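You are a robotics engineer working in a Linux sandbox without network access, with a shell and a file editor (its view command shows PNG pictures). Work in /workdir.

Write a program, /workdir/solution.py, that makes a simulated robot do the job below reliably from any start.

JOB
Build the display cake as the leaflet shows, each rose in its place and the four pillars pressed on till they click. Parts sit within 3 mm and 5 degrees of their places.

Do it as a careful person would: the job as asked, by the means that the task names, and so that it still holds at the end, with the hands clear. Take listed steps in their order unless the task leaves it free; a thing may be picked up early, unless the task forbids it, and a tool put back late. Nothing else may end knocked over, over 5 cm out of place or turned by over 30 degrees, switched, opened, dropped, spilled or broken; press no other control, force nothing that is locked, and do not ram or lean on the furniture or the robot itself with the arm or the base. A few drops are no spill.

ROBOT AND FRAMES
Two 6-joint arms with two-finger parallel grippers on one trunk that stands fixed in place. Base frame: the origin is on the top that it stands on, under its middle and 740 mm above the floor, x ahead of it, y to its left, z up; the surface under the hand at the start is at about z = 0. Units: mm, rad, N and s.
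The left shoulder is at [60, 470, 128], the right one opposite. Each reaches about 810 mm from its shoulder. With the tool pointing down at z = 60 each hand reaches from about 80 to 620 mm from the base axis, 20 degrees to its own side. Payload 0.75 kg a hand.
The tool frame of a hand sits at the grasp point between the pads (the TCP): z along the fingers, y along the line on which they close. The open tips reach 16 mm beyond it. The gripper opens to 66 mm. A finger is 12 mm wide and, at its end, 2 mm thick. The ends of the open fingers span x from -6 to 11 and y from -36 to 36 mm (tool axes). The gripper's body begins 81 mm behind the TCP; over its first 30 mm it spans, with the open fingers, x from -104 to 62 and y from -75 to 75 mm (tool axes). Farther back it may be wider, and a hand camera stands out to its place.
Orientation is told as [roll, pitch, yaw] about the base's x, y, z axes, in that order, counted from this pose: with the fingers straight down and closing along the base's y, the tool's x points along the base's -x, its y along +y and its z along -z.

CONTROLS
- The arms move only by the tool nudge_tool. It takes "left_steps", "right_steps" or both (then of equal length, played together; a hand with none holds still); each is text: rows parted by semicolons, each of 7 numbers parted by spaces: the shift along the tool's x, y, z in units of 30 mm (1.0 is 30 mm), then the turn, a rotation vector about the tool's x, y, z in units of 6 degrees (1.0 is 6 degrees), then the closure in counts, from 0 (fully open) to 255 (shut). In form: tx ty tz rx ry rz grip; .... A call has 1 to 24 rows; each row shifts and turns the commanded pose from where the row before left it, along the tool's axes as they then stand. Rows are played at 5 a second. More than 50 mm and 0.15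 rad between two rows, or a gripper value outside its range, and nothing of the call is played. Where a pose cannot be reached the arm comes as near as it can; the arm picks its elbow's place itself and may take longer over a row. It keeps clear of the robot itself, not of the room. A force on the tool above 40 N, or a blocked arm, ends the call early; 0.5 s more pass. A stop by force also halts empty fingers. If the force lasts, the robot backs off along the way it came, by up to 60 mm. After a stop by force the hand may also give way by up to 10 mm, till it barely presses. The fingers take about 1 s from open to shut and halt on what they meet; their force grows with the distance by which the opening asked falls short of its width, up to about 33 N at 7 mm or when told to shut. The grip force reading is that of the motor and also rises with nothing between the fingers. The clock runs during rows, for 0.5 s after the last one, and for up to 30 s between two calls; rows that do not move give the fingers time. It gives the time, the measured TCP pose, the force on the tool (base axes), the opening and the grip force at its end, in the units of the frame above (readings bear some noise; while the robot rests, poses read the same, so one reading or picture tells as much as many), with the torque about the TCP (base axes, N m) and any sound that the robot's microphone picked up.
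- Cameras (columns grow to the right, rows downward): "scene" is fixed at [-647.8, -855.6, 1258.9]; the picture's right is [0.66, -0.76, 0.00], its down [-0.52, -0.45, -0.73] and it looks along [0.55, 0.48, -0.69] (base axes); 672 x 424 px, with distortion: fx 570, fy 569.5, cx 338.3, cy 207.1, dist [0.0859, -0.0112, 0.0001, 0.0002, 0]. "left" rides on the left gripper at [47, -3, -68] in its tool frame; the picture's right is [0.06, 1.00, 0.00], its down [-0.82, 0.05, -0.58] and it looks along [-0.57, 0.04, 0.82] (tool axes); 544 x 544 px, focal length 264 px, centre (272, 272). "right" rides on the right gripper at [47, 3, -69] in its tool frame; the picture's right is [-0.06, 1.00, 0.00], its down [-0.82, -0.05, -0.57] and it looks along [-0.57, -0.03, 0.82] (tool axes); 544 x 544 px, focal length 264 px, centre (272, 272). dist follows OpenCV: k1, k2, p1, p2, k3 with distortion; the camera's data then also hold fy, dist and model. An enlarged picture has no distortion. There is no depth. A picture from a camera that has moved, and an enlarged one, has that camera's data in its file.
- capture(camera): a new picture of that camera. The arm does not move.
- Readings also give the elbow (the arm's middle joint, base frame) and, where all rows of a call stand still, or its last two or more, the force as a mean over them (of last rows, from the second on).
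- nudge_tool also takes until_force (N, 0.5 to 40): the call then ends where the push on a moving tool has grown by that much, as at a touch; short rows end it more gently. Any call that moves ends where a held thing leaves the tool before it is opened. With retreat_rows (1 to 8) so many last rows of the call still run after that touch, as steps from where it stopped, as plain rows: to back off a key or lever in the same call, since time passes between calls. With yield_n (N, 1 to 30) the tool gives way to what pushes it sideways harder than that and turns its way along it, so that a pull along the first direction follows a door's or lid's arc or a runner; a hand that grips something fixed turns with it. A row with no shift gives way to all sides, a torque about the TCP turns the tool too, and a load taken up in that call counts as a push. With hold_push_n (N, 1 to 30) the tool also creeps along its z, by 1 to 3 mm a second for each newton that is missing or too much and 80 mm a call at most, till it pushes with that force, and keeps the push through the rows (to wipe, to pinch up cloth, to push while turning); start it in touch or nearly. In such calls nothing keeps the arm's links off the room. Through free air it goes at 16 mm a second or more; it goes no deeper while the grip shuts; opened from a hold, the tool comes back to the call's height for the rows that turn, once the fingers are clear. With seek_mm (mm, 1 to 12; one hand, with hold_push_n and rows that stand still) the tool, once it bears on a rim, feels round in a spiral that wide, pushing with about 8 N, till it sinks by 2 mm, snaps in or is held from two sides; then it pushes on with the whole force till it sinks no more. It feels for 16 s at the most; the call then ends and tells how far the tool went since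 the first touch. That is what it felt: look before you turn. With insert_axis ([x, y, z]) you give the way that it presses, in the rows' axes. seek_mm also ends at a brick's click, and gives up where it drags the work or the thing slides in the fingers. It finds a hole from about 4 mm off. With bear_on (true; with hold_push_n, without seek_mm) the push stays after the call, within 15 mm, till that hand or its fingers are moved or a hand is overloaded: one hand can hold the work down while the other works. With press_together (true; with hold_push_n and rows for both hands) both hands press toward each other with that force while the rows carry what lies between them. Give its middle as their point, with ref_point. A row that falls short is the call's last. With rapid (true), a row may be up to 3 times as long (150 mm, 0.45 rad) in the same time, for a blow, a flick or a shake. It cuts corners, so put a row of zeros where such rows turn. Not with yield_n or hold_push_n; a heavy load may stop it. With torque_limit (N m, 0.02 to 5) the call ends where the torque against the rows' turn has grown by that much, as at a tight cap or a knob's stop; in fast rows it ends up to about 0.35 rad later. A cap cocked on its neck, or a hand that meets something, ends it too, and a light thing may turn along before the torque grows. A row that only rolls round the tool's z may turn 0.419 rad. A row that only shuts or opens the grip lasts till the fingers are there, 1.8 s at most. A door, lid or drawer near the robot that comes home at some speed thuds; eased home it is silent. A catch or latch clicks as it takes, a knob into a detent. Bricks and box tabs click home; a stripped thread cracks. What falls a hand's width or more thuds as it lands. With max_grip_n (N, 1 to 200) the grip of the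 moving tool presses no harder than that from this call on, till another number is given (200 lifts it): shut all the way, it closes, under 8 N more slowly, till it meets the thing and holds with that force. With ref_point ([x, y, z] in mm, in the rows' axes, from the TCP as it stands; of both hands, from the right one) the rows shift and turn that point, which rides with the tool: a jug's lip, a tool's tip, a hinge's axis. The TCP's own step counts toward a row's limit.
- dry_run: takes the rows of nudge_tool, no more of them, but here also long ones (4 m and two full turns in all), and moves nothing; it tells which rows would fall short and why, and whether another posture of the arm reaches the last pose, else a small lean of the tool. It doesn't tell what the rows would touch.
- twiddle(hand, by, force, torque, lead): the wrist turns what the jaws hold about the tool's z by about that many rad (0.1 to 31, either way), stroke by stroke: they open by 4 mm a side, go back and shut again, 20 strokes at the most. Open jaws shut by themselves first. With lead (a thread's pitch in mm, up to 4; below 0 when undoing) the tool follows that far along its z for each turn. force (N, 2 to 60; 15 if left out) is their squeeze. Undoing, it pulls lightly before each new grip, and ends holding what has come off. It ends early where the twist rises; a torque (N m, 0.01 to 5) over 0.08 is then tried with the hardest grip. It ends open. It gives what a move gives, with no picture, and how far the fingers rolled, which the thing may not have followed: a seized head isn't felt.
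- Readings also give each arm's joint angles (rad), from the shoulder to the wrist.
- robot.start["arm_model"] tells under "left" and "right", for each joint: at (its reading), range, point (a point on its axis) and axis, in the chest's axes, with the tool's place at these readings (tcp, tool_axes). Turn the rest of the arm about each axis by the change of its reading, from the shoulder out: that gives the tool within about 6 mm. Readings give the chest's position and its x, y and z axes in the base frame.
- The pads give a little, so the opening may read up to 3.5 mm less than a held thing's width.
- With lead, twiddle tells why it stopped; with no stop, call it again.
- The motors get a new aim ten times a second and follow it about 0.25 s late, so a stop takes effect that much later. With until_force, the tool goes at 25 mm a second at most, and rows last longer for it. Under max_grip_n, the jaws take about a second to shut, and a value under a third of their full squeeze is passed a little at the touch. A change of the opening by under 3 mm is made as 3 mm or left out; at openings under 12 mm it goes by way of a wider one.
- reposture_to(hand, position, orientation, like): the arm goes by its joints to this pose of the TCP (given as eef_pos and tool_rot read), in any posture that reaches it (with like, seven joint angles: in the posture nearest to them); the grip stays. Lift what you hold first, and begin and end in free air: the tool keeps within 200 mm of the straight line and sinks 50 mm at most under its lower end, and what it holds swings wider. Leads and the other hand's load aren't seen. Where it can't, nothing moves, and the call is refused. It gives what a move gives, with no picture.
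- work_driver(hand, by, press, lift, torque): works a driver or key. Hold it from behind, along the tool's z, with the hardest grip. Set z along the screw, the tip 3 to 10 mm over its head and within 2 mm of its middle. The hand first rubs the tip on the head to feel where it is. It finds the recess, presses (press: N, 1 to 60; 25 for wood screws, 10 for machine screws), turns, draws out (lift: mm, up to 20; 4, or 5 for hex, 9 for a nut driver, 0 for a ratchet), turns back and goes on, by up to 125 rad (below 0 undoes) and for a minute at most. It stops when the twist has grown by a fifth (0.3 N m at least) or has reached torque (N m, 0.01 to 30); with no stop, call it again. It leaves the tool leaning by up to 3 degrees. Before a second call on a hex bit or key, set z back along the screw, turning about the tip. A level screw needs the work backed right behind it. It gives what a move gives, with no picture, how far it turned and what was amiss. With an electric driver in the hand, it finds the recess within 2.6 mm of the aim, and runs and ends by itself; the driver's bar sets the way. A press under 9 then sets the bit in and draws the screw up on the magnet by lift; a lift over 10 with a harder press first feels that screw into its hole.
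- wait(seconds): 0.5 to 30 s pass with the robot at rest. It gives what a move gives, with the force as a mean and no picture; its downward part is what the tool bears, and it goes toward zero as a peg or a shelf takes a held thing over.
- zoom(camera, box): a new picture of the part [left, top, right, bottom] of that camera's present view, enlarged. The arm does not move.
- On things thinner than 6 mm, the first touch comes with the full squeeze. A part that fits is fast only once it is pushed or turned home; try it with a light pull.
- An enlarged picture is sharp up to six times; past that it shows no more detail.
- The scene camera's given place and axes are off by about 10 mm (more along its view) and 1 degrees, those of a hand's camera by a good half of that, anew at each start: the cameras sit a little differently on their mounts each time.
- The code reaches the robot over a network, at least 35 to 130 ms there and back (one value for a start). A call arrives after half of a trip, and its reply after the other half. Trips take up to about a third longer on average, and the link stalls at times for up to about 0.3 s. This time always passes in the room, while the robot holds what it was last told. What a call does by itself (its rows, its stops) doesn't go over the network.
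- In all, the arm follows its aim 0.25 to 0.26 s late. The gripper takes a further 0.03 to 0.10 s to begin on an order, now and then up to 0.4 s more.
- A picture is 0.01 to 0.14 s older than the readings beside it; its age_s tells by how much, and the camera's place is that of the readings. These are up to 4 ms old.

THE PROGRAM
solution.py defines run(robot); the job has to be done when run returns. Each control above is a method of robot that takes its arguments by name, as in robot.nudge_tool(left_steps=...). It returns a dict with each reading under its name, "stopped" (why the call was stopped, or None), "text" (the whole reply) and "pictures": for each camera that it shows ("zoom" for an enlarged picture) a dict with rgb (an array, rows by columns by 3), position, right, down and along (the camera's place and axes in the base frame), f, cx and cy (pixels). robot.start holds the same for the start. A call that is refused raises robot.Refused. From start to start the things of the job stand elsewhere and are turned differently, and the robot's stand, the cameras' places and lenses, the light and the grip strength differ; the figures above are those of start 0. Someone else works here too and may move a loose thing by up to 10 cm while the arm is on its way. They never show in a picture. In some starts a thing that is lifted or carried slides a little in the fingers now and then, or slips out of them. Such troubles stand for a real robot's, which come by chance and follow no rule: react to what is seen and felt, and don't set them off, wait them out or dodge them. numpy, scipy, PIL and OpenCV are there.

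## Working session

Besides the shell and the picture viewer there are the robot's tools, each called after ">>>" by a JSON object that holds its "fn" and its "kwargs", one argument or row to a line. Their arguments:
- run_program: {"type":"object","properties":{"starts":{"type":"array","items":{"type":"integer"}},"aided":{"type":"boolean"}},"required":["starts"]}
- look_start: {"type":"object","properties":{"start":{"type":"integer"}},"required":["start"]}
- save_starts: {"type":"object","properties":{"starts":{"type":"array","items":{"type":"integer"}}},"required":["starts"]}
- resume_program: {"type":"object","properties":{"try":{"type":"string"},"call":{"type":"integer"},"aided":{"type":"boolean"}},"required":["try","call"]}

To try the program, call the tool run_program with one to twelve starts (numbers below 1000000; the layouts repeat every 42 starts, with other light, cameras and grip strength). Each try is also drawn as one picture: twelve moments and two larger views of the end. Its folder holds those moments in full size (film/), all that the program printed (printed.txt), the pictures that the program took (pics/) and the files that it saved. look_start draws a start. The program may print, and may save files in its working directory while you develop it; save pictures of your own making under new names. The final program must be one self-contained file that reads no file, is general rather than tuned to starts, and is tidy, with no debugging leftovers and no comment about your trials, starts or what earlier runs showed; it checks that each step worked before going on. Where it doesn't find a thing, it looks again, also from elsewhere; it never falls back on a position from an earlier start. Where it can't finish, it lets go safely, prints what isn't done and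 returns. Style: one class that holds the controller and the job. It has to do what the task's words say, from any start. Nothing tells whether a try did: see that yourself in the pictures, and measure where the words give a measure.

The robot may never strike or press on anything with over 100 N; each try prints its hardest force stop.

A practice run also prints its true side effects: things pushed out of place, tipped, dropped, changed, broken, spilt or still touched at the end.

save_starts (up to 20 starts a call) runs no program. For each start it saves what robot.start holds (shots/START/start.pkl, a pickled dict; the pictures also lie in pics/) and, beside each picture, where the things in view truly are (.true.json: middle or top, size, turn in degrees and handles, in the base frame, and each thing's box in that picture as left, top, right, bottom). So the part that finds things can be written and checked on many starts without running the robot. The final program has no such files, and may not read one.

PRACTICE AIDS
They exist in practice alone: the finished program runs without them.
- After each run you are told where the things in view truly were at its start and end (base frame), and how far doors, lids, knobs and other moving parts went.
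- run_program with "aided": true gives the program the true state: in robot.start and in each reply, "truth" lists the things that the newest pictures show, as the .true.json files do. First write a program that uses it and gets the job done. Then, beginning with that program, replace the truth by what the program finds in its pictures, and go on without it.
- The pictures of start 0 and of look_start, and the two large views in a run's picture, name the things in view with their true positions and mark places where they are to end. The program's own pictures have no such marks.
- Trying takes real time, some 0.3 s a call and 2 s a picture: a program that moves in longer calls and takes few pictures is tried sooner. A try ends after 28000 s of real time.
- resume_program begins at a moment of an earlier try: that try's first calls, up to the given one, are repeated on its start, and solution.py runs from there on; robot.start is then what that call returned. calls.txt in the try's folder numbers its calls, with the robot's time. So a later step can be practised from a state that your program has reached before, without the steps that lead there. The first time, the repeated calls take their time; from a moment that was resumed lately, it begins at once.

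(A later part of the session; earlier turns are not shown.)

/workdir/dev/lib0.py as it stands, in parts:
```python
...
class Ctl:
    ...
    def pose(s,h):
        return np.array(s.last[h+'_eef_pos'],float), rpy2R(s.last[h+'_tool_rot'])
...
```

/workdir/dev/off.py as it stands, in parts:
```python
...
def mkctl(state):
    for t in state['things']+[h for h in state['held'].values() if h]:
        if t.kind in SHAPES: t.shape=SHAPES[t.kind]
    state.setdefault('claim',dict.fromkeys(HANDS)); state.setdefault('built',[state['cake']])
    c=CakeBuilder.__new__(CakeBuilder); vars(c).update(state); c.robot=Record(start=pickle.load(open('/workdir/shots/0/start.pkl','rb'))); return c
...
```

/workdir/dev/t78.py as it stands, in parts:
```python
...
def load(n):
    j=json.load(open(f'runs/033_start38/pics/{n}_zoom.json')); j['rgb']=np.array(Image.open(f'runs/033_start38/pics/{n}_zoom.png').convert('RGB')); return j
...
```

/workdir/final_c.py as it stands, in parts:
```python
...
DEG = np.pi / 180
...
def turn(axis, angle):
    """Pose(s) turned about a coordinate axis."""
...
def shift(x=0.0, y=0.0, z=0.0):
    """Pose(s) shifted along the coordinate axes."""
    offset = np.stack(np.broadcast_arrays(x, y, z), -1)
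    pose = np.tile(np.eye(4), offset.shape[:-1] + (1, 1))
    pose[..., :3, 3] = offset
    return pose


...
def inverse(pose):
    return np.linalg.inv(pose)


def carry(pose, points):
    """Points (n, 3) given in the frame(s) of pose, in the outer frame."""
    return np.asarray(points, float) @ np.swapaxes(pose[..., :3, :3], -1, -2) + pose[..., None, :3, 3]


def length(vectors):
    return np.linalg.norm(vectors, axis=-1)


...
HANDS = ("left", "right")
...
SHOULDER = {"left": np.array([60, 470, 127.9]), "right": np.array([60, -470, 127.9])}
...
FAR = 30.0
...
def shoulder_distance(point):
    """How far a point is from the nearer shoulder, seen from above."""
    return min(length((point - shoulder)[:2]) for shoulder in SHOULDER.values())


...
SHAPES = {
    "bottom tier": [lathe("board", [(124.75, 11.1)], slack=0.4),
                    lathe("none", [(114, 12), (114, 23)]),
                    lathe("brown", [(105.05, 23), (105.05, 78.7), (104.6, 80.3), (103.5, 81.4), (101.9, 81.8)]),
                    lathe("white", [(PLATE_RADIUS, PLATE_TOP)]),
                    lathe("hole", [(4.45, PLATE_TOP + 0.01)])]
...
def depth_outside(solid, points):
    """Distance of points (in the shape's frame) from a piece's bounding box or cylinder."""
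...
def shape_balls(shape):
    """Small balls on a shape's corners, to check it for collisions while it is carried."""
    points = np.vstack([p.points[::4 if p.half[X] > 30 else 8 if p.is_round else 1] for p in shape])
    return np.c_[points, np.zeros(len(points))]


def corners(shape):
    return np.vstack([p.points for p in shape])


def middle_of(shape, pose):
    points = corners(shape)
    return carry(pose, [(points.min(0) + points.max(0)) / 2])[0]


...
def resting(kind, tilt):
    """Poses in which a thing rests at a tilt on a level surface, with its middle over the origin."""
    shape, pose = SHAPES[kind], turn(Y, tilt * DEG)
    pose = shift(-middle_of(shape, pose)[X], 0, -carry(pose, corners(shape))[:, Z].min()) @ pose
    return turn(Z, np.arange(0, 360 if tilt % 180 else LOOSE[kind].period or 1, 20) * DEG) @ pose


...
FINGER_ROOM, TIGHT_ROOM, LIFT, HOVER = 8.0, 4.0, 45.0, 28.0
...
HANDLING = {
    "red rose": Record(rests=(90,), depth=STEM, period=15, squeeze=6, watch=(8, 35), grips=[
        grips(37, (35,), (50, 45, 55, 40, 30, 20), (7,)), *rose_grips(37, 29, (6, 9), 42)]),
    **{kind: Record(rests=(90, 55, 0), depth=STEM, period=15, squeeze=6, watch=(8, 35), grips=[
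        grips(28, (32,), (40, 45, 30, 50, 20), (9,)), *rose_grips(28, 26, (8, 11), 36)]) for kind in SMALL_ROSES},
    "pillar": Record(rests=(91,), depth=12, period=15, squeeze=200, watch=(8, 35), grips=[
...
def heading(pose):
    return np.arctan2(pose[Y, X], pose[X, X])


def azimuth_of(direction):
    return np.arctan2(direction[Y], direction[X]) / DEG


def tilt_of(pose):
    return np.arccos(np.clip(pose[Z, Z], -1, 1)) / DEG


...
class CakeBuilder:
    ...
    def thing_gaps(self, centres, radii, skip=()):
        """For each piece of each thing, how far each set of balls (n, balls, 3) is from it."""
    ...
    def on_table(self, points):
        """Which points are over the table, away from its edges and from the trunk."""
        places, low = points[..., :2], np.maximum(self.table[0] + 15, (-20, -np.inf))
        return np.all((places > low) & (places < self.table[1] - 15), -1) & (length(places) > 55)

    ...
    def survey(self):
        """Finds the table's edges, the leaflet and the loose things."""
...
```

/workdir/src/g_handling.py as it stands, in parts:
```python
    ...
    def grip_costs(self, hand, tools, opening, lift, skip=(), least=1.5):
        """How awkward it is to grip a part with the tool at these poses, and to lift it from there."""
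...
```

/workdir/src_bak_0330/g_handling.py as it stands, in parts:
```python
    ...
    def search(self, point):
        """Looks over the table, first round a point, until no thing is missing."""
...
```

```bash
cd /workdir && cat src/a_geometry.py src/f_survey.py; ls runs/039_start1018; nproc
```

```text
"""Builds the display cake with two arms, guided by the two hand cameras.

The arms are first calibrated on the bottom tier. Every part is then found by
fitting its outline to pictures, picked up, measured again in the hand, put in
its place and checked there. Lengths are in mm and poses are 4x4 matrices.
"""
import itertools
from types import SimpleNamespace as Record

import cv2
import numpy as np
from scipy import ndimage
from scipy.optimize import least_squares
from scipy.sparse.csgraph import dijkstra
from scipy.spatial.distance import cdist
from scipy.spatial.transform import Rotation

# ------------------------------------------------------------------ geometry

X, Y, Z = 0, 1, 2
DEG = np.pi / 180
DOWN = np.diag([-1.0, 1.0, -1.0, 1.0])


def turn(axis, angle):
    """Pose(s) turned about a coordinate axis."""
    angle = np.asarray(angle, float)
    pose = np.tile(np.eye(4), angle.shape + (1, 1))
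    i, j = (axis + 1) % 3, (axis + 2) % 3
    pose[..., i, i] = pose[..., j, j] = np.cos(angle)
    pose[..., j, i] = np.sin(angle)
    pose[..., i, j] = -np.sin(angle)
    return pose


def shift(x=0.0, y=0.0, z=0.0):
    """Pose(s) shifted along the coordinate axes."""
    offset = np.stack(np.broadcast_arrays(x, y, z), -1)
    pose = np.tile(np.eye(4), offset.shape[:-1] + (1, 1))
    pose[..., :3, 3] = offset
    return pose


def twist(step):
    """Pose from a shift and a rotation vector."""
    pose = np.eye(4)
    pose[:3, :3] = cv2.Rodrigues(np.array(step[3:6], float))[0]
    pose[:3, 3] = step[:3]
    return pose


def untwist(pose):
    """Shift and rotation vector of pose(s)."""
    rotation = Rotation.from_matrix(pose[..., :3, :3]).as_rotvec()
    return np.concatenate([pose[..., :3, 3], rotation], -1)


def inverse(pose):
    return np.linalg.inv(pose)


def carry(pose, points):
    """Points (n, 3) given in the frame(s) of pose, in the outer frame."""
    return np.asarray(points, float) @ np.swapaxes(pose[..., :3, :3], -1, -2) + pose[..., None, :3, 3]


def length(vectors):
    return np.linalg.norm(vectors, axis=-1)


def unit(vectors):
    return vectors / (length(vectors)[..., None] + 1e-12)


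def grid(*axes):
    """All combinations of the given values, as one flat array for each axis."""
    return [a.ravel() for a in np.meshgrid(*axes, indexing="ij")]


def among(item, items):
    return any(item is other for other in items)


def apart(first, last, lever):
    """Distance between poses; a turn counts as the way that it makes at a lever (mm)."""
    return length(untwist(inverse(first) @ last) * (1, 1, 1, lever, lever, lever))


def between(first, last, count):
    """Poses on the straight way from first to last, without first."""
    step = untwist(inverse(first) @ last)
    return np.array([first @ twist(step * t) for t in np.arange(1, count + 1) / count])


# ---------------------------------------------------------------------- arms

HANDS = ("left", "right")
OTHER = {"left": "right", "right": "left"}
SIDE = {"left": -1.0, "right": 1.0}
SHOULDER = {"left": np.array([60, 470, 127.9]), "right": np.array([60, -470, 127.9])}
ELBOW, FOREARM, HAND_LENGTH = (59.55, 0.0, 300.0), 300.0, 199.7
JOINT_LOW = np.array([-1.2, -1.5, 0.55, -2.9, 0.18, -2.95])
JOINT_HIGH = np.array([1.33, 1.15, 2.8, 2.9, 2.1, 2.95])
JOINT_MARGIN = np.array([0.25, 0.25, 0.4, 0.25, 0.25, 0.25])
# How far each joint stops short of its aim (rad), and how stiff it is (N mm per rad).
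JOINT_FRICTION = np.array([3.0, 9.0, 7.0, 2.0, 3.5, 2.0]) * 1e-3
JOINT_STIFFNESS = np.array([43.0, 265.0, 227.0, 10.0, 37.0, 10.0]) * 1e3
# How much each joint counts toward the length of a way, and toward the variety of postures.
JOINT_WEIGHT = np.array([1.0, 1.0, 0.8, 0.3, 0.4, 0.2])
POSTURE_WEIGHT = np.array([2.0, 1.5, 1.0, 0.8, 1.0, 0.6])
# How large an arm's errors may be: six joint offsets, shift and tilt of its
# base, shift and turn of its camera.
ERROR_SPREAD = np.array([0.05] * 6 + [3.0] * 3 + [0.007] * 2 + [4.0] * 3 + [0.01] * 3)
CALIBRATION_VIEWS = 10
FULL_OPENING = 66.0
# Gaps from this width on all count as free.
FAR = 30.0
# How far from a shoulder the fingers can still point nearly straight down over the cake.
EASY_REACH = 560.0


def arm_links(hand, joints):
    """Poses of the upper arm, the forearm and the tool for joint angles (..., 6)."""
    side, q = SIDE[hand], np.moveaxis(joints, -1, 0)
    upper = shift(*SHOULDER[hand]) @ turn(Z, side * q[0]) @ turn(Y, q[1])
    fore = upper @ shift(*ELBOW) @ turn(Y, q[2])
    wrist = fore @ shift(z=FOREARM) @ turn(Z, side * q[3]) @ turn(Y, q[4]) @ turn(Z, side * q[5])
    return upper, fore, wrist @ shift(z=HAND_LENGTH)


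def arm_joints(hand, tool):
    """Joint angles, elbow up, for tool pose(s); an arm that falls short is stretched."""
    side, upper, kink = SIDE[hand], np.hypot(ELBOW[0], ELBOW[2]), np.arctan2(ELBOW[0], ELBOW[2])
    wrist = tool[..., :3, 3] - HAND_LENGTH * tool[..., :3, Z] - SHOULDER[hand]
    swing = np.arctan2(wrist[..., Y], wrist[..., X])
    bend = np.arccos(np.clip((length(wrist) ** 2 - upper ** 2 - FOREARM ** 2) / (2 * upper * FOREARM), -1, 1))
    lean = (np.arctan2(length(wrist[..., :2]), wrist[..., Z])
            - np.arctan2(FOREARM * np.sin(bend), upper + FOREARM * np.cos(bend)))
    m = turn(Y, -lean - bend) @ turn(Z, -swing) @ tool
    return np.stack([side * swing, lean - kink, bend + kink, side * np.arctan2(m[..., 1, 2], m[..., 0, 2]),
                     np.arccos(np.clip(m[..., 2, 2], -1, 1)), side * np.arctan2(m[..., 2, 1], -m[..., 2, 0])], -1)


def shoulder_distance(point):
    """How far a point is from the nearer shoulder, seen from above."""
    return min(length((point - shoulder)[:2]) for shoulder in SHOULDER.values())


def finger_balls(opening):
    """Balls (x, y, z, radius) that fill the two fingers, in the tool frame."""
    depth, across, side = grid([1.5, 6, 11, 17, 24, 32, 42, 53, 65, 77, 88], (-1, 1), (-1, 1))
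    radius = np.clip(1 + 0.14 * depth, 1.5, 10)
    half_width = np.clip(6 + 0.316 * depth, 11 * across, 30)
    return np.stack([across * (half_width - radius), side * (opening / 2 + 0.09 * depth + radius),
                     16 - depth, radius], 1)


# Balls (x, y, z, radius) that fill the gripper's body with its camera, the upper arm and the forearm.
HAND_BALLS = np.array([(x, y, -96, 18) for x in (-10, 10) for y in (-60, -30, 0, 30, 60)]
                      + [(x, y, z, 15) for x, z in ((-96, -111), (-78, -119)) for y in (-10, 10)]
                      + [(47, 0, -68, 14), (-50, 0, -128, 18), (0, 0, -130, 34), (0, 0, -165, 34),
                         (0, 0, -200, 42)], float)
UPPER_BALLS = np.array([(0, 0, z, 32) for z in (150, 200, 250)] + [(15, 0, 300, 38), (60, 0, 300, 38)], float)
FORE_BALLS = np.array([(0, 0, z, 34) for z in (60, 110, 160, 210, 260)], float)


    # --- getting to know the table

    def prepare(self):
        """Calibrates both arms on the cake; begins anew if the views disagree, as when it is moved meanwhile."""
        for hand in HANDS:
            self.grip(hand, FULL_OPENING)
        for limit in (300, 600, np.inf):
            self.cake, self.errors, sightings = None, {hand: np.zeros(17) for hand in HANDS}, []
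            if (all(self.park(OTHER[hand]) and self.find_cake(hand, sightings) and self.calibrate(hand, sightings)
                    for hand in HANDS) and self.park("right") and self.find_cake("left", sightings)
                    and self.misfit < limit):
                self.things.append(self.cake)
                self.built.append(self.cake)
                return True
        return False

    def known(self, *kinds):
        return [item for item in self.things if item.kind in kinds]

    def forget(self, items):
        self.things = [item for item in self.things if not among(item, items)]

    def on_table(self, points):
        """Which points are over the table, away from its edges and from the trunk."""
        places, low = points[..., :2], np.maximum(self.table[0] + 15, (-20, -np.inf))
        return np.all((places > low) & (places < self.table[1] - 15), -1) & (length(places) > 55)

    def take_viewpoint(self, hand, point, distance, elevation, azimuth=(-180, 180), pitch=(0, 10), across=None,
                       clear=20, skip=()):
        """Moves a hand to where its camera has a free sight, clear mm wide, of a point.

        The ranges are in mm and degrees; across is an azimuth to look square to, as far as can be.
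        """
        low, high = np.transpose([distance, elevation, azimuth, (-40, 40), pitch])
        drawn = self.random.uniform(low, high, (900, 5)).T
        tools = self.aims(hand, point, *drawn)
        costs = self.strain(hand, tools, 10) + 0.3 * length((self.joints_for(hand, tools) - self.joints[hand])
                                                            * JOINT_WEIGHT)
        if across is not None:
            costs += 1.5 * np.cos((drawn[2] - across) * DEG) ** 2
        good = np.argsort(costs)[:min(np.isfinite(costs).sum(), 150)]
        if not len(good):
            return False
        costs = costs[good] + 3 * self.blocked(hand, tools[good], point, clear, skip)
        return any(self.travel(hand, tool) for tool in tools[good[np.argsort(costs)[:3]]])

    def blocked(self, hand, tools, point, clear, skip):
        """How far (0 to 1 and more) things and the other arm reach into the sight of a point."""
        eyes = (tools @ self.eye(hand))[:, :3, 3]
        share = np.linspace(0.08, 0.9, 20)
        line, radii = point + share[:, None] * (eyes - point)[:, None], clear * (1 - share)
        others, sizes = self.other_balls(hand)
        arm = (cdist(line.reshape(-1, 3), others[sizes > 0]) - sizes[sizes > 0]).min(1).reshape(len(eyes), -1)
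        gaps = self.thing_gaps(line, radii, [*skip, *self.known("unknown")]) + [(arm - radii).min(1)]
        return np.sum(np.maximum(-np.array(gaps), 0), 0) / clear

    def overview(self, hand, x, y):
        """A wide view of the table round a point, or None."""
        if self.take_viewpoint(hand, np.array([x, y, 20.0]), (310, 380), (60, 88), pitch=(8, 18), clear=80):
            return self.look(hand)
        return None

    def loose(self, *kinds):
        return [item for item in self.known(*kinds or LOOSE) if not among(item, self.built)]

    def missing(self, kind):
        return LOOSE[kind].count - len(self.known(kind)) - sum(bool(h) and h.kind == kind for h in self.held.values())

    def adopt(self, fits):
        """Adds the best of these finds to the known things, as long as such things are missing."""
        for fit in sorted(fits, key=lambda fit: -fit.score):
            middle = middle_of(fit.shape, fit.pose)
            if self.missing(fit.kind) and all(length(middle - middle_of(item.shape, item.pose)) > 18
                                              for item in self.loose() + self.known(fit.kind)):
                self.things.append(fit)

    def collect(self, views):
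        """Adds to the known things all the missing ones that these views show on the table or in the block."""
        for kind in filter(self.missing, LOOSE):
            masked = [self.mask(view, skip=self.known("unknown")) for view in views]
            fits = [fit for i, view in enumerate(masked)
                    for fit in spot(view, masked[:i] + masked[i + 1:], kind, self.on_table)]
            self.adopt(fits + self.spot_in_block(views, kind))

    def spot_in_block(self, views, kind):
        """Finds of a rose that stands in one of the holes along the block's middle line."""
        fits = []
        for block in self.known("block") if kind.endswith("rose") else ():
            for pose in standing(block.pose) @ shift(0, np.linspace(-100, 100, 17), BLOCK_TOP - STEM):
                tried = [judge([view], kind, pose, ON_SURFACE) for view in self.showing(views, thing(kind, pose))]
                fits += [fit for fit in tried if fit.score > 0.6 and abs((inverse(pose) @ fit.pose)[X, 3]) < 5]
        return fits

    def showing(self, views, item):
        """Those of the views that have a free sight of a thing, with a mark on what is in front of it."""
        middle = middle_of(item.shape, item.pose)
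        masked = [self.mask(view, middle, [item, *self.known("unknown")]) for view in views
                  if abs(project(view, middle)[0] / len(view.rgb) - 0.5).max() < 0.5]
        return [view for view in masked if shows(view, item.shape, item.pose)]

    def spot_near(self, views, kind, points):
        """Finds of a thing that lies on or leans against others, near one of some points of their surfaces."""
        bare = [self.mask(view, skip=self.known(*TOPS)) for view in views]
        guesses = [guess for point in points for view in bare
                   for guess in guesses_near(view, kind, point + (0, 0, 15), point[Z])[:3]]
        fits = []
        for _, pose in sorted(guesses, key=lambda guess: -guess[0])[:40]:
            masked = self.showing(views, thing(kind, pose))
            if len(masked) > 1:
                fits.append(judge(masked, kind, pose, LEANING))
        core = [(0, 0, 0.7 * corners(SHAPES[kind])[:, Z].max())]
        return [fit for fit in fits if fit.score > 0.55
                and np.min(self.thing_gaps(carry(fit.pose[None], core), np.zeros(1)), initial=FAR) > 0]

    def review(self, views):
        """Brings the loose things up to date with views: someone may have moved them."""
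        for item in self.loose():
            masked = self.showing(views, item)
            if masked:
                fit = judge(masked, item.kind, item.pose, ON_SURFACE)
                item.pose = fit.pose
                if fit.score < 0.5:
                    self.forget([item])
        self.collect(views)

    def survey(self):
        """Finds the table's edges, the leaflet and the loose things."""
        views = []
        for hand in HANDS:
            for x, y in ((140, 140), (190, 340), (400, 400), (450, 190)):
                views.append(self.overview(hand, x, -SIDE[hand] * y))
            self.park(hand)
        views = [self.mask(view, skip=self.known("unknown")) for view in views if view]
        self.table = table_limits(views)
        leaflet = spot_leaflet(views, self.cake.pose[X, 3], self.table[1, X] - 60)
        if leaflet is None:
            return False
        self.things.append(thing("leaflet", leaflet))
        self.collect(views)
        self.forget(self.known("unknown"))
        return True

    def read_leaflet(self):
        """The order of the small roses, or None."""
        leaflet = self.known("leaflet")[0]
        panel = carry(leaflet.pose, [(0, -105, 55)])[0]
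        hand = "left" if panel[Y] > 0 else "right"
        facing = heading(leaflet.pose) / DEG
        for _ in range(5):
            if self.take_viewpoint(hand, panel, (220, 330), (25, 55), (facing - 35, facing + 35), clear=50,
                                   skip=[leaflet]):
                order = read_rose_order(self.look(hand, panel, 200), leaflet.pose)
                if order:
                    return order
        return None

cal.pkl
calls.txt
end.pkl
film
film.png
log.txt
pics
printed.txt
solution.py
step1.pkl
step2.pkl
step3.pkl
step4.pkl
survey.pkl
trace.pkl
views
2
```

```bash
cd /workdir && cat > dev/t90.py <<'E'
exec(open('/workdir/dev/off.py').read())
st=pickle.load(open('/workdir/runs/039_start1018/end.pkl','rb'))
c=mkctl(st)
print('table',c.table)
for t in c.things: print(t.kind,t.pose[:3,3],'tilt %.0f head %.0f'%(tilt_of(t.pose),heading(t.pose)/DEG))
print(c.errors)
E
python dev/t90.py; grep -h "^table\|table" runs/039_start*/log.txt | head -20; sed -n 1,80p dev/hooks.py
```

```text
# ======================= development hooks
import pickle, time, traceback, os
np.set_printoptions(precision=2,suppress=True,linewidth=220)
def brief(pose):
    z=pose[:3,Z]; return '%s tilt %.1f az %.0f head %.1f'%(np.round(pose[:3,3],1),np.arccos(np.clip(z[2],-1,1))/DEG,np.arctan2(z[1],z[0])/DEG,heading(pose)/DEG)
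def tw(p): return np.round(untwist(p)*[1,1,1,57.3,57.3,57.3],1)
def traced(name,show=lambda s,r,*a,**k:r,pre=None):
    def f(s,*a,**k):
        if pre: s.log('>',name,pre(s,*a,**k))
        t=time.process_time(); r=getattr(CakeBuilder,name)(s,*a,**k); t=time.process_time()-t
        s.log(name,show(s,r,*a,**k),'(%.0fs cpu)'%t if t>5 else ''); return r
    return f
LASTQ=[0]; _fit_pose=fit_pose
def fit_pose(*a,**k):
    r=_fit_pose(*a,**k); LASTQ[0]=r[1]; return r
class Dev(CakeBuilder):
    def __init__(s,robot,load=None):
        s.lf=open('log.txt','w'); s.nv=0; s.ncall=-1; os.makedirs('views',exist_ok=True); s.trace=[]
        if load:
            state,start=pickle.load(open(load,'rb')); s.claim=dict.fromkeys(HANDS); s.lens={h:start['pictures'][h] for h in HANDS}
            s.built=[state['cake']]; s.clicks=s.knocks=0; vars(s).update(state); s.robot=robot; s.ncall-=1; s.note(robot.start)
            for t in s.things+[h for h in s.held.values() if h]:
                if t.kind in SHAPES: t.shape=SHAPES[t.kind]
                vars(t).setdefault('is_sure',True); vars(t).setdefault('score',1)
        else:
            robot.start["pictures"]=robot.start.get("pictures") or pickle.load(open("/workdir/shots/0/start.pkl","rb"))["pictures"]
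            for h in HANDS: robot.start["pictures"].setdefault(h,pickle.load(open("/workdir/shots/0/start.pkl","rb"))["pictures"][h])
            super().__init__(robot)
        s.t0=time.time()
    def log(s,*a):
        print('[%d %.0f v%d]'%(s.ncall,s.reply['clock'],s.nv),*a,file=s.lf); s.lf.flush()
    def note(s,reply):
        super().note(reply); s.ncall+=1
        if hasattr(s,'command'): s.trace.append((s.ncall,dict(s.command),dict(s.joints),{k:v for k,v in reply.items() if k!='pictures'}))
        lines=[l for l in reply['text'].split('\n') if not l.startswith(('left_','right_','chest','clock')) and 'joints allow' not in l]
        if 'passed its limit' in reply['text'] and s.ncall>0 and not globals().get('TOUGH'): s.log(lines); raise RuntimeError('force stop')
        if reply.get('stopped') or any(w in reply['text'] for w in ('out of reach','sound','click','thud','heard')): s.log('NOTE',reply.get('stopped'),lines)
    def look(s,hand,point=None,width=None):
        v=super().look(hand,point,width); s.ncall+=1; v.id=s.nv; s.nv+=1
        d=dict(vars(v)); d['rgb']=np.round(v.rgb/s.balance[hand]).astype(np.uint8); d['balance']=s.balance[hand]; d['state']=s.state()
        pickle.dump(d,open('views/%03d.pkl'%v.id,'wb')); return v
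    def state(s):
        d={k:v for k,v in vars(s).items() if k not in('robot','lf','reply','trace')}
        d['lens']={h:{**l,'rgb':np.zeros((len(l['rgb']),0))} for h,l in s.lens.items()}; return d
    def save(s,name): pickle.dump((s.state(),{'pictures':s.state()['lens']}),open(name+'.pkl','wb')); s.log('SAVED',name)
    def sight_cake(s,view,sightings):
        r=super().sight_cake(view,sightings); s.sightings=sightings
        if not r: s.log('cake not seen',view.hand)
        else: sightings[-1].id=view.id
        return r
    def travel(s,hand,tool):
        ok=super().travel(hand,tool)
        if not ok: s.log('travel failed',hand,tool[:3,3])
        return ok
    def report_cal(s):
        top=shift(z=PLATE_TOP)
        for h in HANDS:
            r=np.array([untwist(inverse(s.cake.pose@top)@s.tool(h,x.joints)@s.eye(h)@x.cake@top) for x in s.sightings if x.hand==h])
            e=s.errors[h]; s.log(h,len(r),'rms',np.sqrt((r**2).mean(0))*[1,1,1,1e3,1e3,1e3],'off',e[:6]/DEG,'cam',e[11:14],e[14:]/DEG)
        s.log('cake',brief(s.cake.pose))
    def report_things(s):
        for t in s.known(*LOOSE,'leaflet'): s.log('  ',t.kind,np.round(middle_of(t.shape,t.pose)),brief(t.pose))
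    def prepare(s):
        r=super().prepare(); s.log('prepare',r,'misfit',s.misfit); s.report_cal(); s.save('cal'); return r
    def survey(s):
        r=super().survey(); s.log('survey',r,s.table.ravel()); s.report_things(); s.save('survey'); return r
    def add(s,kind,place):
        n=len(s.built); s.save('step%d'%n); s.log('=====',kind); s.place=place; r=super().add(kind,place); s.log('add',kind,r); return r
    def review(s,views):
        before=s.loose(); super().review(views)
        for t in before:
            if not among(t,s.things): s.log('  lost',t.kind,brief(t.pose))
        for t in s.loose():
            if not among(t,before): s.log('  found',t.kind,brief(t.pose))
    def spot_near(s,views,kind,points):
        t=time.process_time(); r=super().spot_near(views,kind,points)
        s.log('spot_near',kind,len(views),len(points),[(brief(f.pose),round(f.score,2)) for f in sorted(r,key=lambda f:-f.score)[:2]],'%.0fs'%(time.process_time()-t)); return r
    read_leaflet=traced('read_leaflet'); follow_cake=traced('follow_cake',lambda s,r:brief(s.cake.pose),lambda s:brief(s.cake.pose))Traceback (most recent call last):
  File "/workdir/dev/t90.py", line 3, in <module>
    c=mkctl(st)
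  File "<string>", line 8, in mkctl
TypeError: tuple indices must be integers or slices, not str
```

```bash
cd /workdir && python - <<'E'
import json,glob,numpy as np
# true places of things at all saved starts
from collections import defaultdict
D=defaultdict(list)
for f in sorted(glob.glob('shots/*/pics/000_scene.true.json')):
    d=json.load(open(f))
    s=f.split('/')[1]
    things=d if isinstance(d,list) else d.get('things',d)
    if s=='0': print(json.dumps(things)[:1500])
    break
print(len(glob.glob('shots/*')))
E
tail -n 60 runs/039_start1018/log.txt | cut -c1-220
```

```text
[{"name": "bottom tier", "centre": [300.0, 0.0, 49.0], "size": [250.0, 246.0, 98.0], "yaw": -90.0, "tilt": 0, "foot_top_z": [0.0, 98.0], "box": [292, 179, 373, 250]}, {"name": "red paste rose", "centre": [493.0, 217.0, 18.0], "size": [37.0, 37.0, 43.0], "yaw": -178.0, "tilt": 90, "foot_top_z": [-6.0, 43.0], "box": [318, 154, 330, 165]}, {"name": "pink paste rose", "centre": [93.0, 335.0, 18.0], "size": [28.0, 28.0, 36.0], "yaw": 123.0, "tilt": 0, "foot_top_z": [0.0, 36.0], "box": [204, 197, 213, 208]}, {"name": "yellow paste rose", "centre": [392.0, 319.0, 18.0], "size": [28.0, 28.0, 36.0], "yaw": 120.0, "tilt": 0, "foot_top_z": [0.0, 36.0], "box": [276, 154, 285, 165]}, {"name": "white paste rose", "centre": [113.0, 167.0, 18.0], "size": [28.0, 28.0, 36.0], "yaw": 11.0, "tilt": 0, "foot_top_z": [0.0, 36.0], "box": [246, 218, 256, 228]}, {"name": "upper plate", "centre": [375.0, -215.0, 17.0], "size": [134.0, 134.0, 34.0], "yaw": -90.0, "tilt": 0, "foot_top_z": [0.0, 34.0], "box": [381, 226, 427, 255]}, {"name": "top tier", "centre": [381.0, 208.0, 24.0], "size": [100.0, 100.0, 48.0], "yaw": -85.0, "tilt": 0, "foot_top_z": [0.0, 48.0], "box": [286, 159, 319, 189]}, {"name": "heart topper",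 "centre": [441.0, 396.0, 31.0], "size": [45.0, 42.0, 62.0], "yaw": -65.0, "tilt": 0, "foot_top_z": [0.0, 62.0], "box": [268, 133, 282, 151]}, {"name": "cake pillar", "centre": [118.0, -69.0, 11.0], "size": [24.0, 24.0, 75.0], "yaw": 83.0, "tilt": 91, "foot_top_z": [-1.0, 24.0], "box": [297,
30
[413 653 v96] > drag_near [601.7 -33.2  15.1] tilt 89.8 az -17 head -19.1
[413 653 v96] drag_near False 
[413 653 v96] > push_clear [601.7 -33.2  15.1] tilt 89.8 az -17 head -19.1
[413 653 v96] push_clear None 
[417 659 v97]   found white rose [601.9 -32.7  15. ] tilt 89.6 az -16 head -13.2
[417 659 v97] inspect [601.9 -32.7  15. ] tilt 89.6 az -16 head -13.2 
[417 659 v97] plan None 
[417 659 v97] > drag_near [601.9 -32.7  15. ] tilt 89.6 az -16 head -13.2
[417 659 v97] drag_near False 
[417 659 v97] > push_clear [601.9 -32.7  15. ] tilt 89.6 az -16 head -13.2
[417 659 v97] push_clear None 
[422 668 v98]   found white rose [602.  -32.   15.6] tilt 90.2 az -16 head 172.3
[422 668 v98] inspect [602.  -32.   15.6] tilt 90.2 az -16 head 172.3 
[422 668 v98] plan None 
[422 668 v98] > drag_near [602.  -32.   15.6] tilt 90.2 az -16 head 172.3
[422 668 v98] drag_near False 
[422 668 v98] > push_clear [602.  -32.   15.6] tilt 90.2 az -16 head 172.3
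[422 668 v98] push_clear None 
[425 672 v99]   found white rose [601.9 -31.9  15.5] tilt 90.1 az -16 head 152.2
[425 672 v99] inspect [601.9 -31.9  15.5] tilt 90.1 az -16 head 152.2 
[425 672 v99] plan None 
[425 672 v99] > drag_near [601.9 -31.9  15.5] tilt 90.1 az -16 head 152.2
[425 672 v99] drag_near False 
[425 672 v99] > push_clear [601.9 -31.9  15.5] tilt 90.1 az -16 head 152.2
[425 672 v99] push_clear None 
[428 676 v100]   found white rose [601.9 -32.2  15.4] tilt 90.1 az -16 head 157.5
[428 676 v100] inspect [601.9 -32.2  15.4] tilt 90.1 az -16 head 157.5 
[428 676 v100] plan None 
[428 676 v100] > drag_near [601.9 -32.2  15.4] tilt 90.1 az -16 head 157.5
[428 676 v100] drag_near False 
[428 676 v100] > push_clear [601.9 -32.2  15.4] tilt 90.1 az -16 head 157.5
[428 676 v100] push_clear None 
[431 681 v101]   found white rose [602.1 -31.5  15.6] tilt 90.3 az -17 head 164.1
[431 681 v101] inspect [602.1 -31.5  15.6] tilt 90.3 az -17 head 164.1 
[431 681 v101] plan None 
[431 681 v101] > drag_near [602.1 -31.5  15.6] tilt 90.3 az -17 head 164.1
[431 681 v101] drag_near False 
[431 681 v101] > push_clear [602.1 -31.5  15.6] tilt 90.3 az -17 head 164.1
[431 681 v101] push_clear None 
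[435 689 v102]   found white rose [601.5 -32.6  15. ] tilt 89.7 az -17 head -14.5
[435 689 v102] inspect [601.5 -32.6  15. ] tilt 89.7 az -17 head -14.5 
[435 689 v102] plan None 
[435 689 v102] > drag_near [601.5 -32.6  15. ] tilt 89.7 az -17 head -14.5
[435 689 v102] drag_near False 
[435 689 v102] > push_clear [601.5 -32.6  15. ] tilt 89.7 az -17 head -14.5
[443 708 v102] push_clear None 
[447 714 v103]   found white rose [591.6 -91.6  15.6] tilt 89.9 az -7 head -8.3
[447 714 v103] inspect None 
[451 727 v104]   found white rose [592.3 -91.8  15.5] tilt 89.7 az -8 head -5.7
[451 727 v104] inspect [592.3 -91.8  15.5] tilt 89.7 az -8 head -5.7 
[454 730 v105]   found white rose [591.8 -91.7  15.4] tilt 89.7 az -8 head -6.2
[454 730 v105] inspect [591.8 -91.7  15.4] tilt 89.7 az -8 head -6.2 
[454 730 v105] plan None 
[454 730 v105] > drag_near [591.8 -91.7  15.4] tilt 89.7 az -8 head -6.2
[454 730 v105] drag_near False 
[454 730 v105] > push_clear [591.8 -91.7  15.4] tilt 89.7 az -8 head -6.2
[454 730 v105] push_clear None 
[454 730 v105] add white rose False
[455 736 v105] real time 1220.8553612232208 cpu 129.736949571
[455 736 v105] SAVED end
```

```bash
cd /workdir && cat > dev/t90.py <<'E'
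exec(open('/workdir/dev/off.py').read())
st=pickle.load(open('/workdir/runs/039_start1018/end.pkl','rb'))[0]
c=mkctl(st)
print('table',c.table)
for t in c.things: print(t.kind,t.pose[:3,3],'tilt %.0f head %.0f'%(tilt_of(t.pose),heading(t.pose)/DEG))
print(c.errors)
E
python dev/t90.py; grep -h "survey True" runs/03[79]_start*/log.txt | cut -c1-100; grep -h "leaflet \[" runs/03[79]_start*/log.txt | cut -c1-120;  grep -n "v8[5-9]\]\|v9[0-2]\]" runs/039_start1018/log.txt | cut -c1-260
```

```text
table [[ -65. -675.]
 [ 725.  575.]]
fixtures [0. 0. 0.] tilt 0 head 0
bottom tier [354.15 -48.56   0.  ] tilt 0 head 0
leaflet [ 532.45 -315.5     0.35] tilt 27 head 0
block [322.69 226.14  -0.22] tilt 1 head 0
upper plate [ 440.06 -260.65    0.38] tilt 1 head -5
top tier [429.63 161.95   0.51] tilt 0 head 3
topper [602.14 264.75  -0.33] tilt 1 head 116
pillar [ 321.33 -418.99   12.69] tilt 91 head 44
pillar [ 402.81 -400.83   12.12] tilt 91 head -176
pillar [ 251.83 -322.31   12.02] tilt 91 head -14
pillar [ 276.21 -252.45   13.61] tilt 91 head -50
red rose [355.23 -48.45  70.23] tilt 1 head -44
pink rose [284.7    3.92  67.06] tilt 2 head 90
yellow rose [266.44 -49.04  66.92] tilt 1 head 30
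white rose [591.82 -91.65  15.45] tilt 90 head -6
{'left': array([-0.01,  0.  ,  0.  ,  0.04, -0.01,  0.04, -0.01,  1.64,  0.98,  0.  , -0.  , -0.  , -5.19,  4.46,  0.  ,  0.  , -0.  ]), 'right': array([-0.02, -0.01,  0.  ,  0.06, -0.03,  0.02,  0.01, -1.64,  0.98,  0.  ,  0.01, -3.04, -1.5 ,  4.17, -0.  ,  0.  ,  0.  ])}
[112 216 v31] survey True [ -65. -675.  725.  575.]
[108 200 v31] survey True [-115. -675.  685.  585.]
[107 211 v31] survey True [ -65. -675.  725.  575.]
[104 188 v31] survey True [-115. -675.  665.  575.]
[113 213 v32] survey True [ -55. -685.  745.  575.]
[108 197 v31] survey True [ -65. -675.  725.  575.]
[108 212 v31] survey True [ -65. -675.  725.  575.]
[109 201 v31] survey True [ -55. -675.  725.  575.]
[104 189 v31] survey True [ -65. -675.  725.  575.]
[105 192 v31] survey True [ -65. -675.  725.  575.]
[109 199 v31] survey True [ -65. -675.  725.  575.]
[111 207 v31] survey True [ -65. -675.  725.  575.]
[104 198 v31] survey True [-115. -625.  675.  625.]
[105 196 v31] survey True [-115. -675.  665.  575.]
[116 217 v31] survey True [ -65. -675.  725.  575.]
[106 204 v31] survey True [ -75. -575.  735.  685.]
[109 206 v31] survey True [ -65. -675.  725.  575.]
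[108 210 v31] survey True [ -65. -675.  715.  575.]
[126 228 v37] survey True [-175. -575.  615.  675.]
[109 200 v31] survey True [ -65. -675.  725.  575.]
[105 203 v31] survey True [ -75. -675.  715.  575.]
[111 210 v31] survey True [ -55. -675.  725.  575.]
[111 199 v31] survey True [ -65. -675.  725.  575.]
[108 209 v31] survey True [-115. -625.  675.  625.]
[112 216 v31]    leaflet [ 685. -285.   80.] [ 509.8 -288.6    0.5] tilt 27.1 az 1 head 1.1
[115 249 v32] read_leaflet ['pink rose', 'yellow rose', 'white rose'] 
[108 200 v31]    leaflet [ 653. -257.   80.] [ 477.1 -255.4    0.4] tilt 27.1 az -0 head -0.5
[111 233 v32] read_leaflet ['pink rose', 'yellow rose', 'white rose'] 
[107 211 v31]    leaflet [ 711. -297.   80.] [ 536.1 -297.7    0.4] tilt 27.0 az 0 head 0.3
[110 244 v32] read_leaflet ['pink rose', 'yellow rose', 'white rose'] 
[104 188 v31]    leaflet [ 649. -321.   79.] [ 473.4 -315.2   -0.2] tilt 27.1 az -2 head -1.7
[107 221 v32] read_leaflet ['pink rose', 'yellow rose', 'white rose'] 
[113 213 v32]    leaflet [ 706. -271.   80.] [ 530.6 -275.1    0.1] tilt 27.0 az 1 head 1.1
[116 245 v33] read_leaflet ['pink rose', 'yellow rose', 'white rose'] 
[108 197 v31]    leaflet [ 708. -314.   80.] [ 532.8 -314.9    0.2] tilt 27.0 az 0 head 0.4
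[111 230 v32] read_leaflet ['pink rose', 'yellow rose', 'white rose'] 
[108 212 v31]    leaflet [ 717. -276.   80.] [ 541.3 -277.8    0.2] tilt 27.0 az 1 head 0.6
[111 246 v32] read_leaflet ['pink rose', 'yellow rose', 'white rose'] 
[109 201 v31]    leaflet [ 714. -292.   80.] [ 538.5 -290.9    0. ] tilt 27.0 az -0 head -0.2
[112 234 v32] read_leaflet ['pink rose', 'yellow rose', 'white rose'] 
[104 189 v31]    leaflet [ 709. -290.   80.] [ 533.5 -287.1    0.3] tilt 27.0 az -1 head -0.8
[107 222 v32] read_leaflet ['pink rose', 'yellow rose', 'white rose'] 
[105 192 v31]    leaflet [ 694. -328.   80.] [ 518.9 -331.3    0.5] tilt 27.0 az 1 head 1.1
[108 225 v32] read_leaflet ['pink rose', 'yellow rose', 'white rose'] 
[109 199 v31]    leaflet [ 706. -289.   79.] [ 530.5 -289.5   -0.1] tilt 27.0 az 0 head -0.0
[112 232 v32] read_leaflet ['pink rose', 'yellow rose', 'white rose'] 
[111 207 v31]    leaflet [ 706. -290.   79.] [ 530.6 -289.4   -0.1] tilt 27.0 az 0 head -0.1
[114 240 v32] read_leaflet ['pink rose', 'yellow rose', 'white rose'] 
[104 198 v31]    leaflet [ 637. -245.   80.] [ 461.8 -243.1    0.1] tilt 27.0 az -1 head -0.7
[107 231 v32] read_leaflet ['pink rose', 'yellow rose', 'white rose'] 
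[105 196 v31]    leaflet [ 649. -320.   79.] [ 474.1 -314.8   -0.1] tilt 27.0 az -2 head -1.8
[108 229 v32] read_leaflet ['pink rose', 'yellow rose', 'white rose'] 
[116 217 v31]    leaflet [ 708. -315.   80.] [ 532.4 -315.5    0.4] tilt 27.0 az 0 head 0.3
[119 250 v32] read_leaflet ['pink rose', 'yellow rose', 'white rose'] 
[106 204 v31]    leaflet [ 699. -135.   79.] [ 523.9 -130.9   -0.2] tilt 27.1 az -1 head -1.3
[109 237 v32] read_leaflet ['pink rose', 'yellow rose', 'white rose'] 
[109 206 v31]    leaflet [ 714. -290.   79.] [ 538.3 -289.6   -0.2] tilt 27.0 az -0 head -0.2
[112 238 v32] read_leaflet ['pink rose', 'yellow rose', 'white rose'] 
[108 210 v31]    leaflet [ 709. -290.   80.] [ 533.9 -287.6    0.4] tilt 27.0 az -1 head -0.9
[111 244 v32] read_leaflet ['pink rose', 'yellow rose', 'white rose'] 
[126 228 v37]    leaflet [ 592. -243.   79.] [ 417.  -240.9    0.1] tilt 27.1 az -1 head -0.9
[129 261 v38] read_leaflet ['pink rose', 'yellow rose', 'white rose'] 
[109 200 v31]    leaflet [ 694. -328.   80.] [ 518.8 -331.6   -0. ] tilt 27.0 az 1 head 1.1
[112 233 v32] read_leaflet ['pink rose', 'yellow rose', 'white rose'] 
[105 203 v31]    leaflet [ 681. -353.   80.] [ 505.9 -358.4    0.2] tilt 27.0 az 2 head 1.7
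[108 236 v32] read_leaflet ['pink rose', 'yellow rose', 'white rose'] 
[111 210 v31]    leaflet [ 706. -245.   79.] [ 530.4 -249.3    0. ] tilt 27.1 az 2 head 1.4
[114 242 v32] read_leaflet ['pink rose', 'yellow rose', 'white rose'] 
[111 199 v31]    leaflet [ 706. -289.   80.] [ 530.5 -289.4    0.5] tilt 27.1 az 0 head 0.2
[114 232 v32] read_leaflet ['pink rose', 'yellow rose', 'white rose'] 
[108 209 v31]    leaflet [ 646. -275.   80.] [ 470.5 -270.2    0.2] tilt 27.1 az -1 head -1.5
[111 242 v32] read_leaflet ['pink rose', 'yellow rose', 'white rose'] 
90:[359 546 v86] over cake q=0.83 at [-0.7 -0.3  0.2] lean [0.2 0.6] head 29.6 surprise [-0.4  0.1 -0.3  0.2  0.7  0. ] cake moved [0.1 0.1 0. ]
91:[359 546 v86] add yellow rose True
92:[359 546 v86] SAVED step4
93:[359 546 v86] ===== white rose
94:[364 555 v87]   found white rose [536.8 -13.6  -0. ] tilt 0.1 az -17 head -1.8
95:[364 555 v87] spot_near white rose 1 3 [] 2s
96:[364 555 v87] inspect [536.8 -13.6  -0. ] tilt 0.1 az -17 head -1.8 
97:[368 564 v87] plan ('right', True, 28.0, 44.0, 2.47, 'grip', '[-2.2 -3.9 39.8] tilt 150.0 az 60 head -120.0', 'target', '[ 285.7 -102.2   66.8] tilt 0.0 az 165 head -14.9') 
98:[373 573 v88] NOTE None ['heard: thud']
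99:[383 586 v88] pick (False, 44.2, 0.0) 
100:[389 598 v89]   found white rose [601.5 -32.3  15.3] tilt 89.9 az -16 head -18.8
101:[389 598 v89] inspect None 
102:[389 598 v89] spot_near white rose 0 3 [] 0s
103:[389 598 v89] inspect None 
104:[392 605 v90]   found white rose [606.3 -42.1   1.8] tilt 55.0 az -2 head -1.8
105:[396 617 v91]   found white rose [601.2 -34.9  15.2] tilt 89.8 az -17 head -16.9
106:[396 617 v91] inspect [601.2 -34.9  15.2] tilt 89.8 az -17 head -16.9 
107:[399 621 v92]   found white rose [601.1 -34.3  15.1] tilt 89.6 az -17 head -15.7
108:[399 621 v92] inspect [601.1 -34.3  15.1] tilt 89.6 az -17 head -15.7 
109:[399 621 v92] plan None 
110:[399 621 v92] > drag_near [601.1 -34.3  15.1] tilt 89.6 az -17 head -15.7
111:[399 621 v92] drag_near False 
112:[399 621 v92] > push_clear [601.1 -34.3  15.1] tilt 89.6 az -17 head -15.7
113:[399 621 v92] push_clear None 
114:[400 628 v92] spot_near white rose 0 3 [] 0s
115:[400 628 v92] inspect None 
```

```bash
cd /workdir && ls runs/*/survey.pkl | wc -l && python - <<'E'
import glob,re,collections
L=collections.defaultdict(list)
for f in sorted(glob.glob('runs/*/survey.pkl')):
    m=re.search(r'runs/(\d+)_start(\d+)',f); L[int(m[2])%42].append(f.split('/')[1])
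print(len(L)); print({k:v[-1] for k,v in sorted(L.items())})
E
cat > dev/t91.py <<'E'
# coverage of grips for parts moved by up to 100 mm
exec(open('/workdir/dev/off.py').read())
import re,collections
L={}
for f in sorted(glob.glob('/workdir/runs/*/survey.pkl')):
    m=re.search(r'runs/(\d+)_start(\d+)',f); L[int(m[2])%42]=f
rng=np.random.default_rng(1); cases=[]
for lay,f in sorted(L.items()):
    try:
        c=mkctl(pickle.load(open(f,'rb'))[0])
    except Exception as e: print(f,e); continue
    for k,t in enumerate(c.things):
        if t.kind not in HANDLING: continue
        for n in range(int(sys.argv[1])):
            for _ in range(30):
                a,d=rng.uniform(0,2*np.pi),rng.uniform(40,100)
                p=t.pose[:2,3]+d*np.array([np.cos(a),np.sin(a)])
                if t.kind.endswith('rose') and rng.random()<.6: pose=shift(*p)@turn(Z,rng.uniform(0,6.28))@resting(t.kind,90)[0]
                else:
                    pose=shift(*p,0)@turn(Z,rng.uniform(-.5,.5))@shift(*-t.pose[:2,3],0)@t.pose
                    pose=shift(z=-carry(pose,corners(t.shape))[:,Z].min())@pose
                b=shape_balls(t.shape); pts=carry(pose[None],b[:,:3])
                if np.min(c.thing_gaps(pts,b[:,3],[t]),initial=FAR)>5 and c.on_table(pts[0]).all(): break
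            else: continue
            cases.append((f,k,t.kind,pose))
pickle.dump(cases,open('/workdir/dev/cases.pkl','wb')); print(len(cases))
sd=np.array([shoulder_distance(middle_of(SHAPES[k],p)) for _,_,k,p in cases]); print(np.percentile(sd,[50,80,90,95,98,99,100]))
E
python dev/t91.py 4
```

```text
119
33
{0: '039_start1008', 1: '037_start253', 2: '027_start44', 3: '027_start45', 4: '037_start256', 5: '037_start257', 6: '027_start48', 7: '035_start217', 8: '039_start1016', 9: '037_start261', 10: '039_start1018', 11: '037_start263', 12: '039_start1020', 13: '039_start1021', 14: '039_start1022', 15: '039_start1023', 16: '039_start1024', 17: '039_start1025', 18: '039_start1026', 19: '039_start1027', 20: '039_start1028', 21: '035_start231', 22: '035_start232', 23: '035_start233', 24: '032_start24', 25: '029_start25', 26: '032_start68', 27: '029_start27', 28: '032_start70', 29: '032_start71', 33: '034_start33', 37: '034_start37', 38: '034_start38'}
1444
[347.59 465.37 550.61 609.27 662.38 690.22 740.58]
```

```bash
cd /workdir && cat > dev/t92.py <<'E'
# how many moved parts have no grip
exec(open('/workdir/dev/off.py').read())
import collections
cases=pickle.load(open('/workdir/dev/cases.pkl','rb')); last=None; bad=[]; N=collections.Counter(); B=collections.Counter(); t0=time.time()
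sel=pickle.load(open(sys.argv[1],'rb')) if len(sys.argv)>1 else range(len(cases))
for i in sel:
    f,k,kind,pose=cases[i]
    if f!=last: c=mkctl(pickle.load(open(f,'rb'))[0]); last=f; c.barred={h:[] for h in HANDS}
    t=c.things[k]; keep=t.pose; t.pose=pose
    ok=False
    for hand,fam in itertools.product(sorted(HANDS,key=lambda h:length(pose[:3,3]-SHOULDER[h])),HANDLING[kind].grips):
        if np.isfinite(c.grip_costs(hand,pose@fam.tools,fam.opening,LIFT,[t])).any(): ok=True; break
    N[kind]+=1
    if not ok:
        m=middle_of(t.shape,pose); B[kind]+=1; bad.append(i); b=shape_balls(t.shape); 
        near=sorted((round(float(np.min([depth_outside(p,carry(inverse(o.pose)@pose,b[:,:3])).min() for p in o.shape]))),o.kind) for o in c.things if o is not t)[:2]
        print(i,f.split('/')[-2],kind,np.round(m),'tilt %.0f az %.0f'%(tilt_of(pose),azimuth_of(pose[:3,Z])),'sd %.0f %.0f'%tuple(length((m-SHOULDER[h])[:2]) for h in HANDS),near,flush=True)
    t.pose=keep
print(dict(N)); print(dict(B),len(bad),'%.0fs'%(time.time()-t0))
if len(sys.argv)<2: pickle.dump(bad,open('/workdir/dev/bad.pkl','wb'))
E
timeout 570 python dev/t92.py
```

```text
37 039_start1008 yellow rose [315. 310.  16.] tilt 90 az 67 sd 301 821 [(8, 'block'), (53, 'top tier')]
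96 027_start44 topper [ 59. 328.  31.] tilt 1 az 12 sd 142 798 [(10, 'fixtures'), (96, 'yellow rose')]
469 039_start1018 red rose [616. -11.  21.] tilt 90 az -178 sd 736 721 [(42, 'white rose'), (70, 'leaflet')]
480 039_start1018 white rose [626. -26.  16.] tilt 90 az 41 sd 752 719 [(63, 'leaflet'), (74, 'red rose')]
481 039_start1018 white rose [609. -23.  16.] tilt 90 az 2 sd 738 708 [(65, 'leaflet'), (72, 'red rose')]
482 039_start1018 white rose [606.  48.  16.] tilt 90 az -92 sd 690 753 [(11, 'red rose'), (126, 'bottom tier')]
493 037_start263 topper [638. -24.  31.] tilt 0 az 107 sd 760 731 [(21, 'leaflet'), (100, 'top tier')]
{'upper plate': 128, 'top tier': 132, 'topper': 132, 'pillar': 524, 'red rose': 132, 'pink rose': 132, 'yellow rose': 132, 'white rose': 132}
{'yellow rose': 1, 'topper': 2, 'red rose': 1, 'white rose': 3} 7 89s
```

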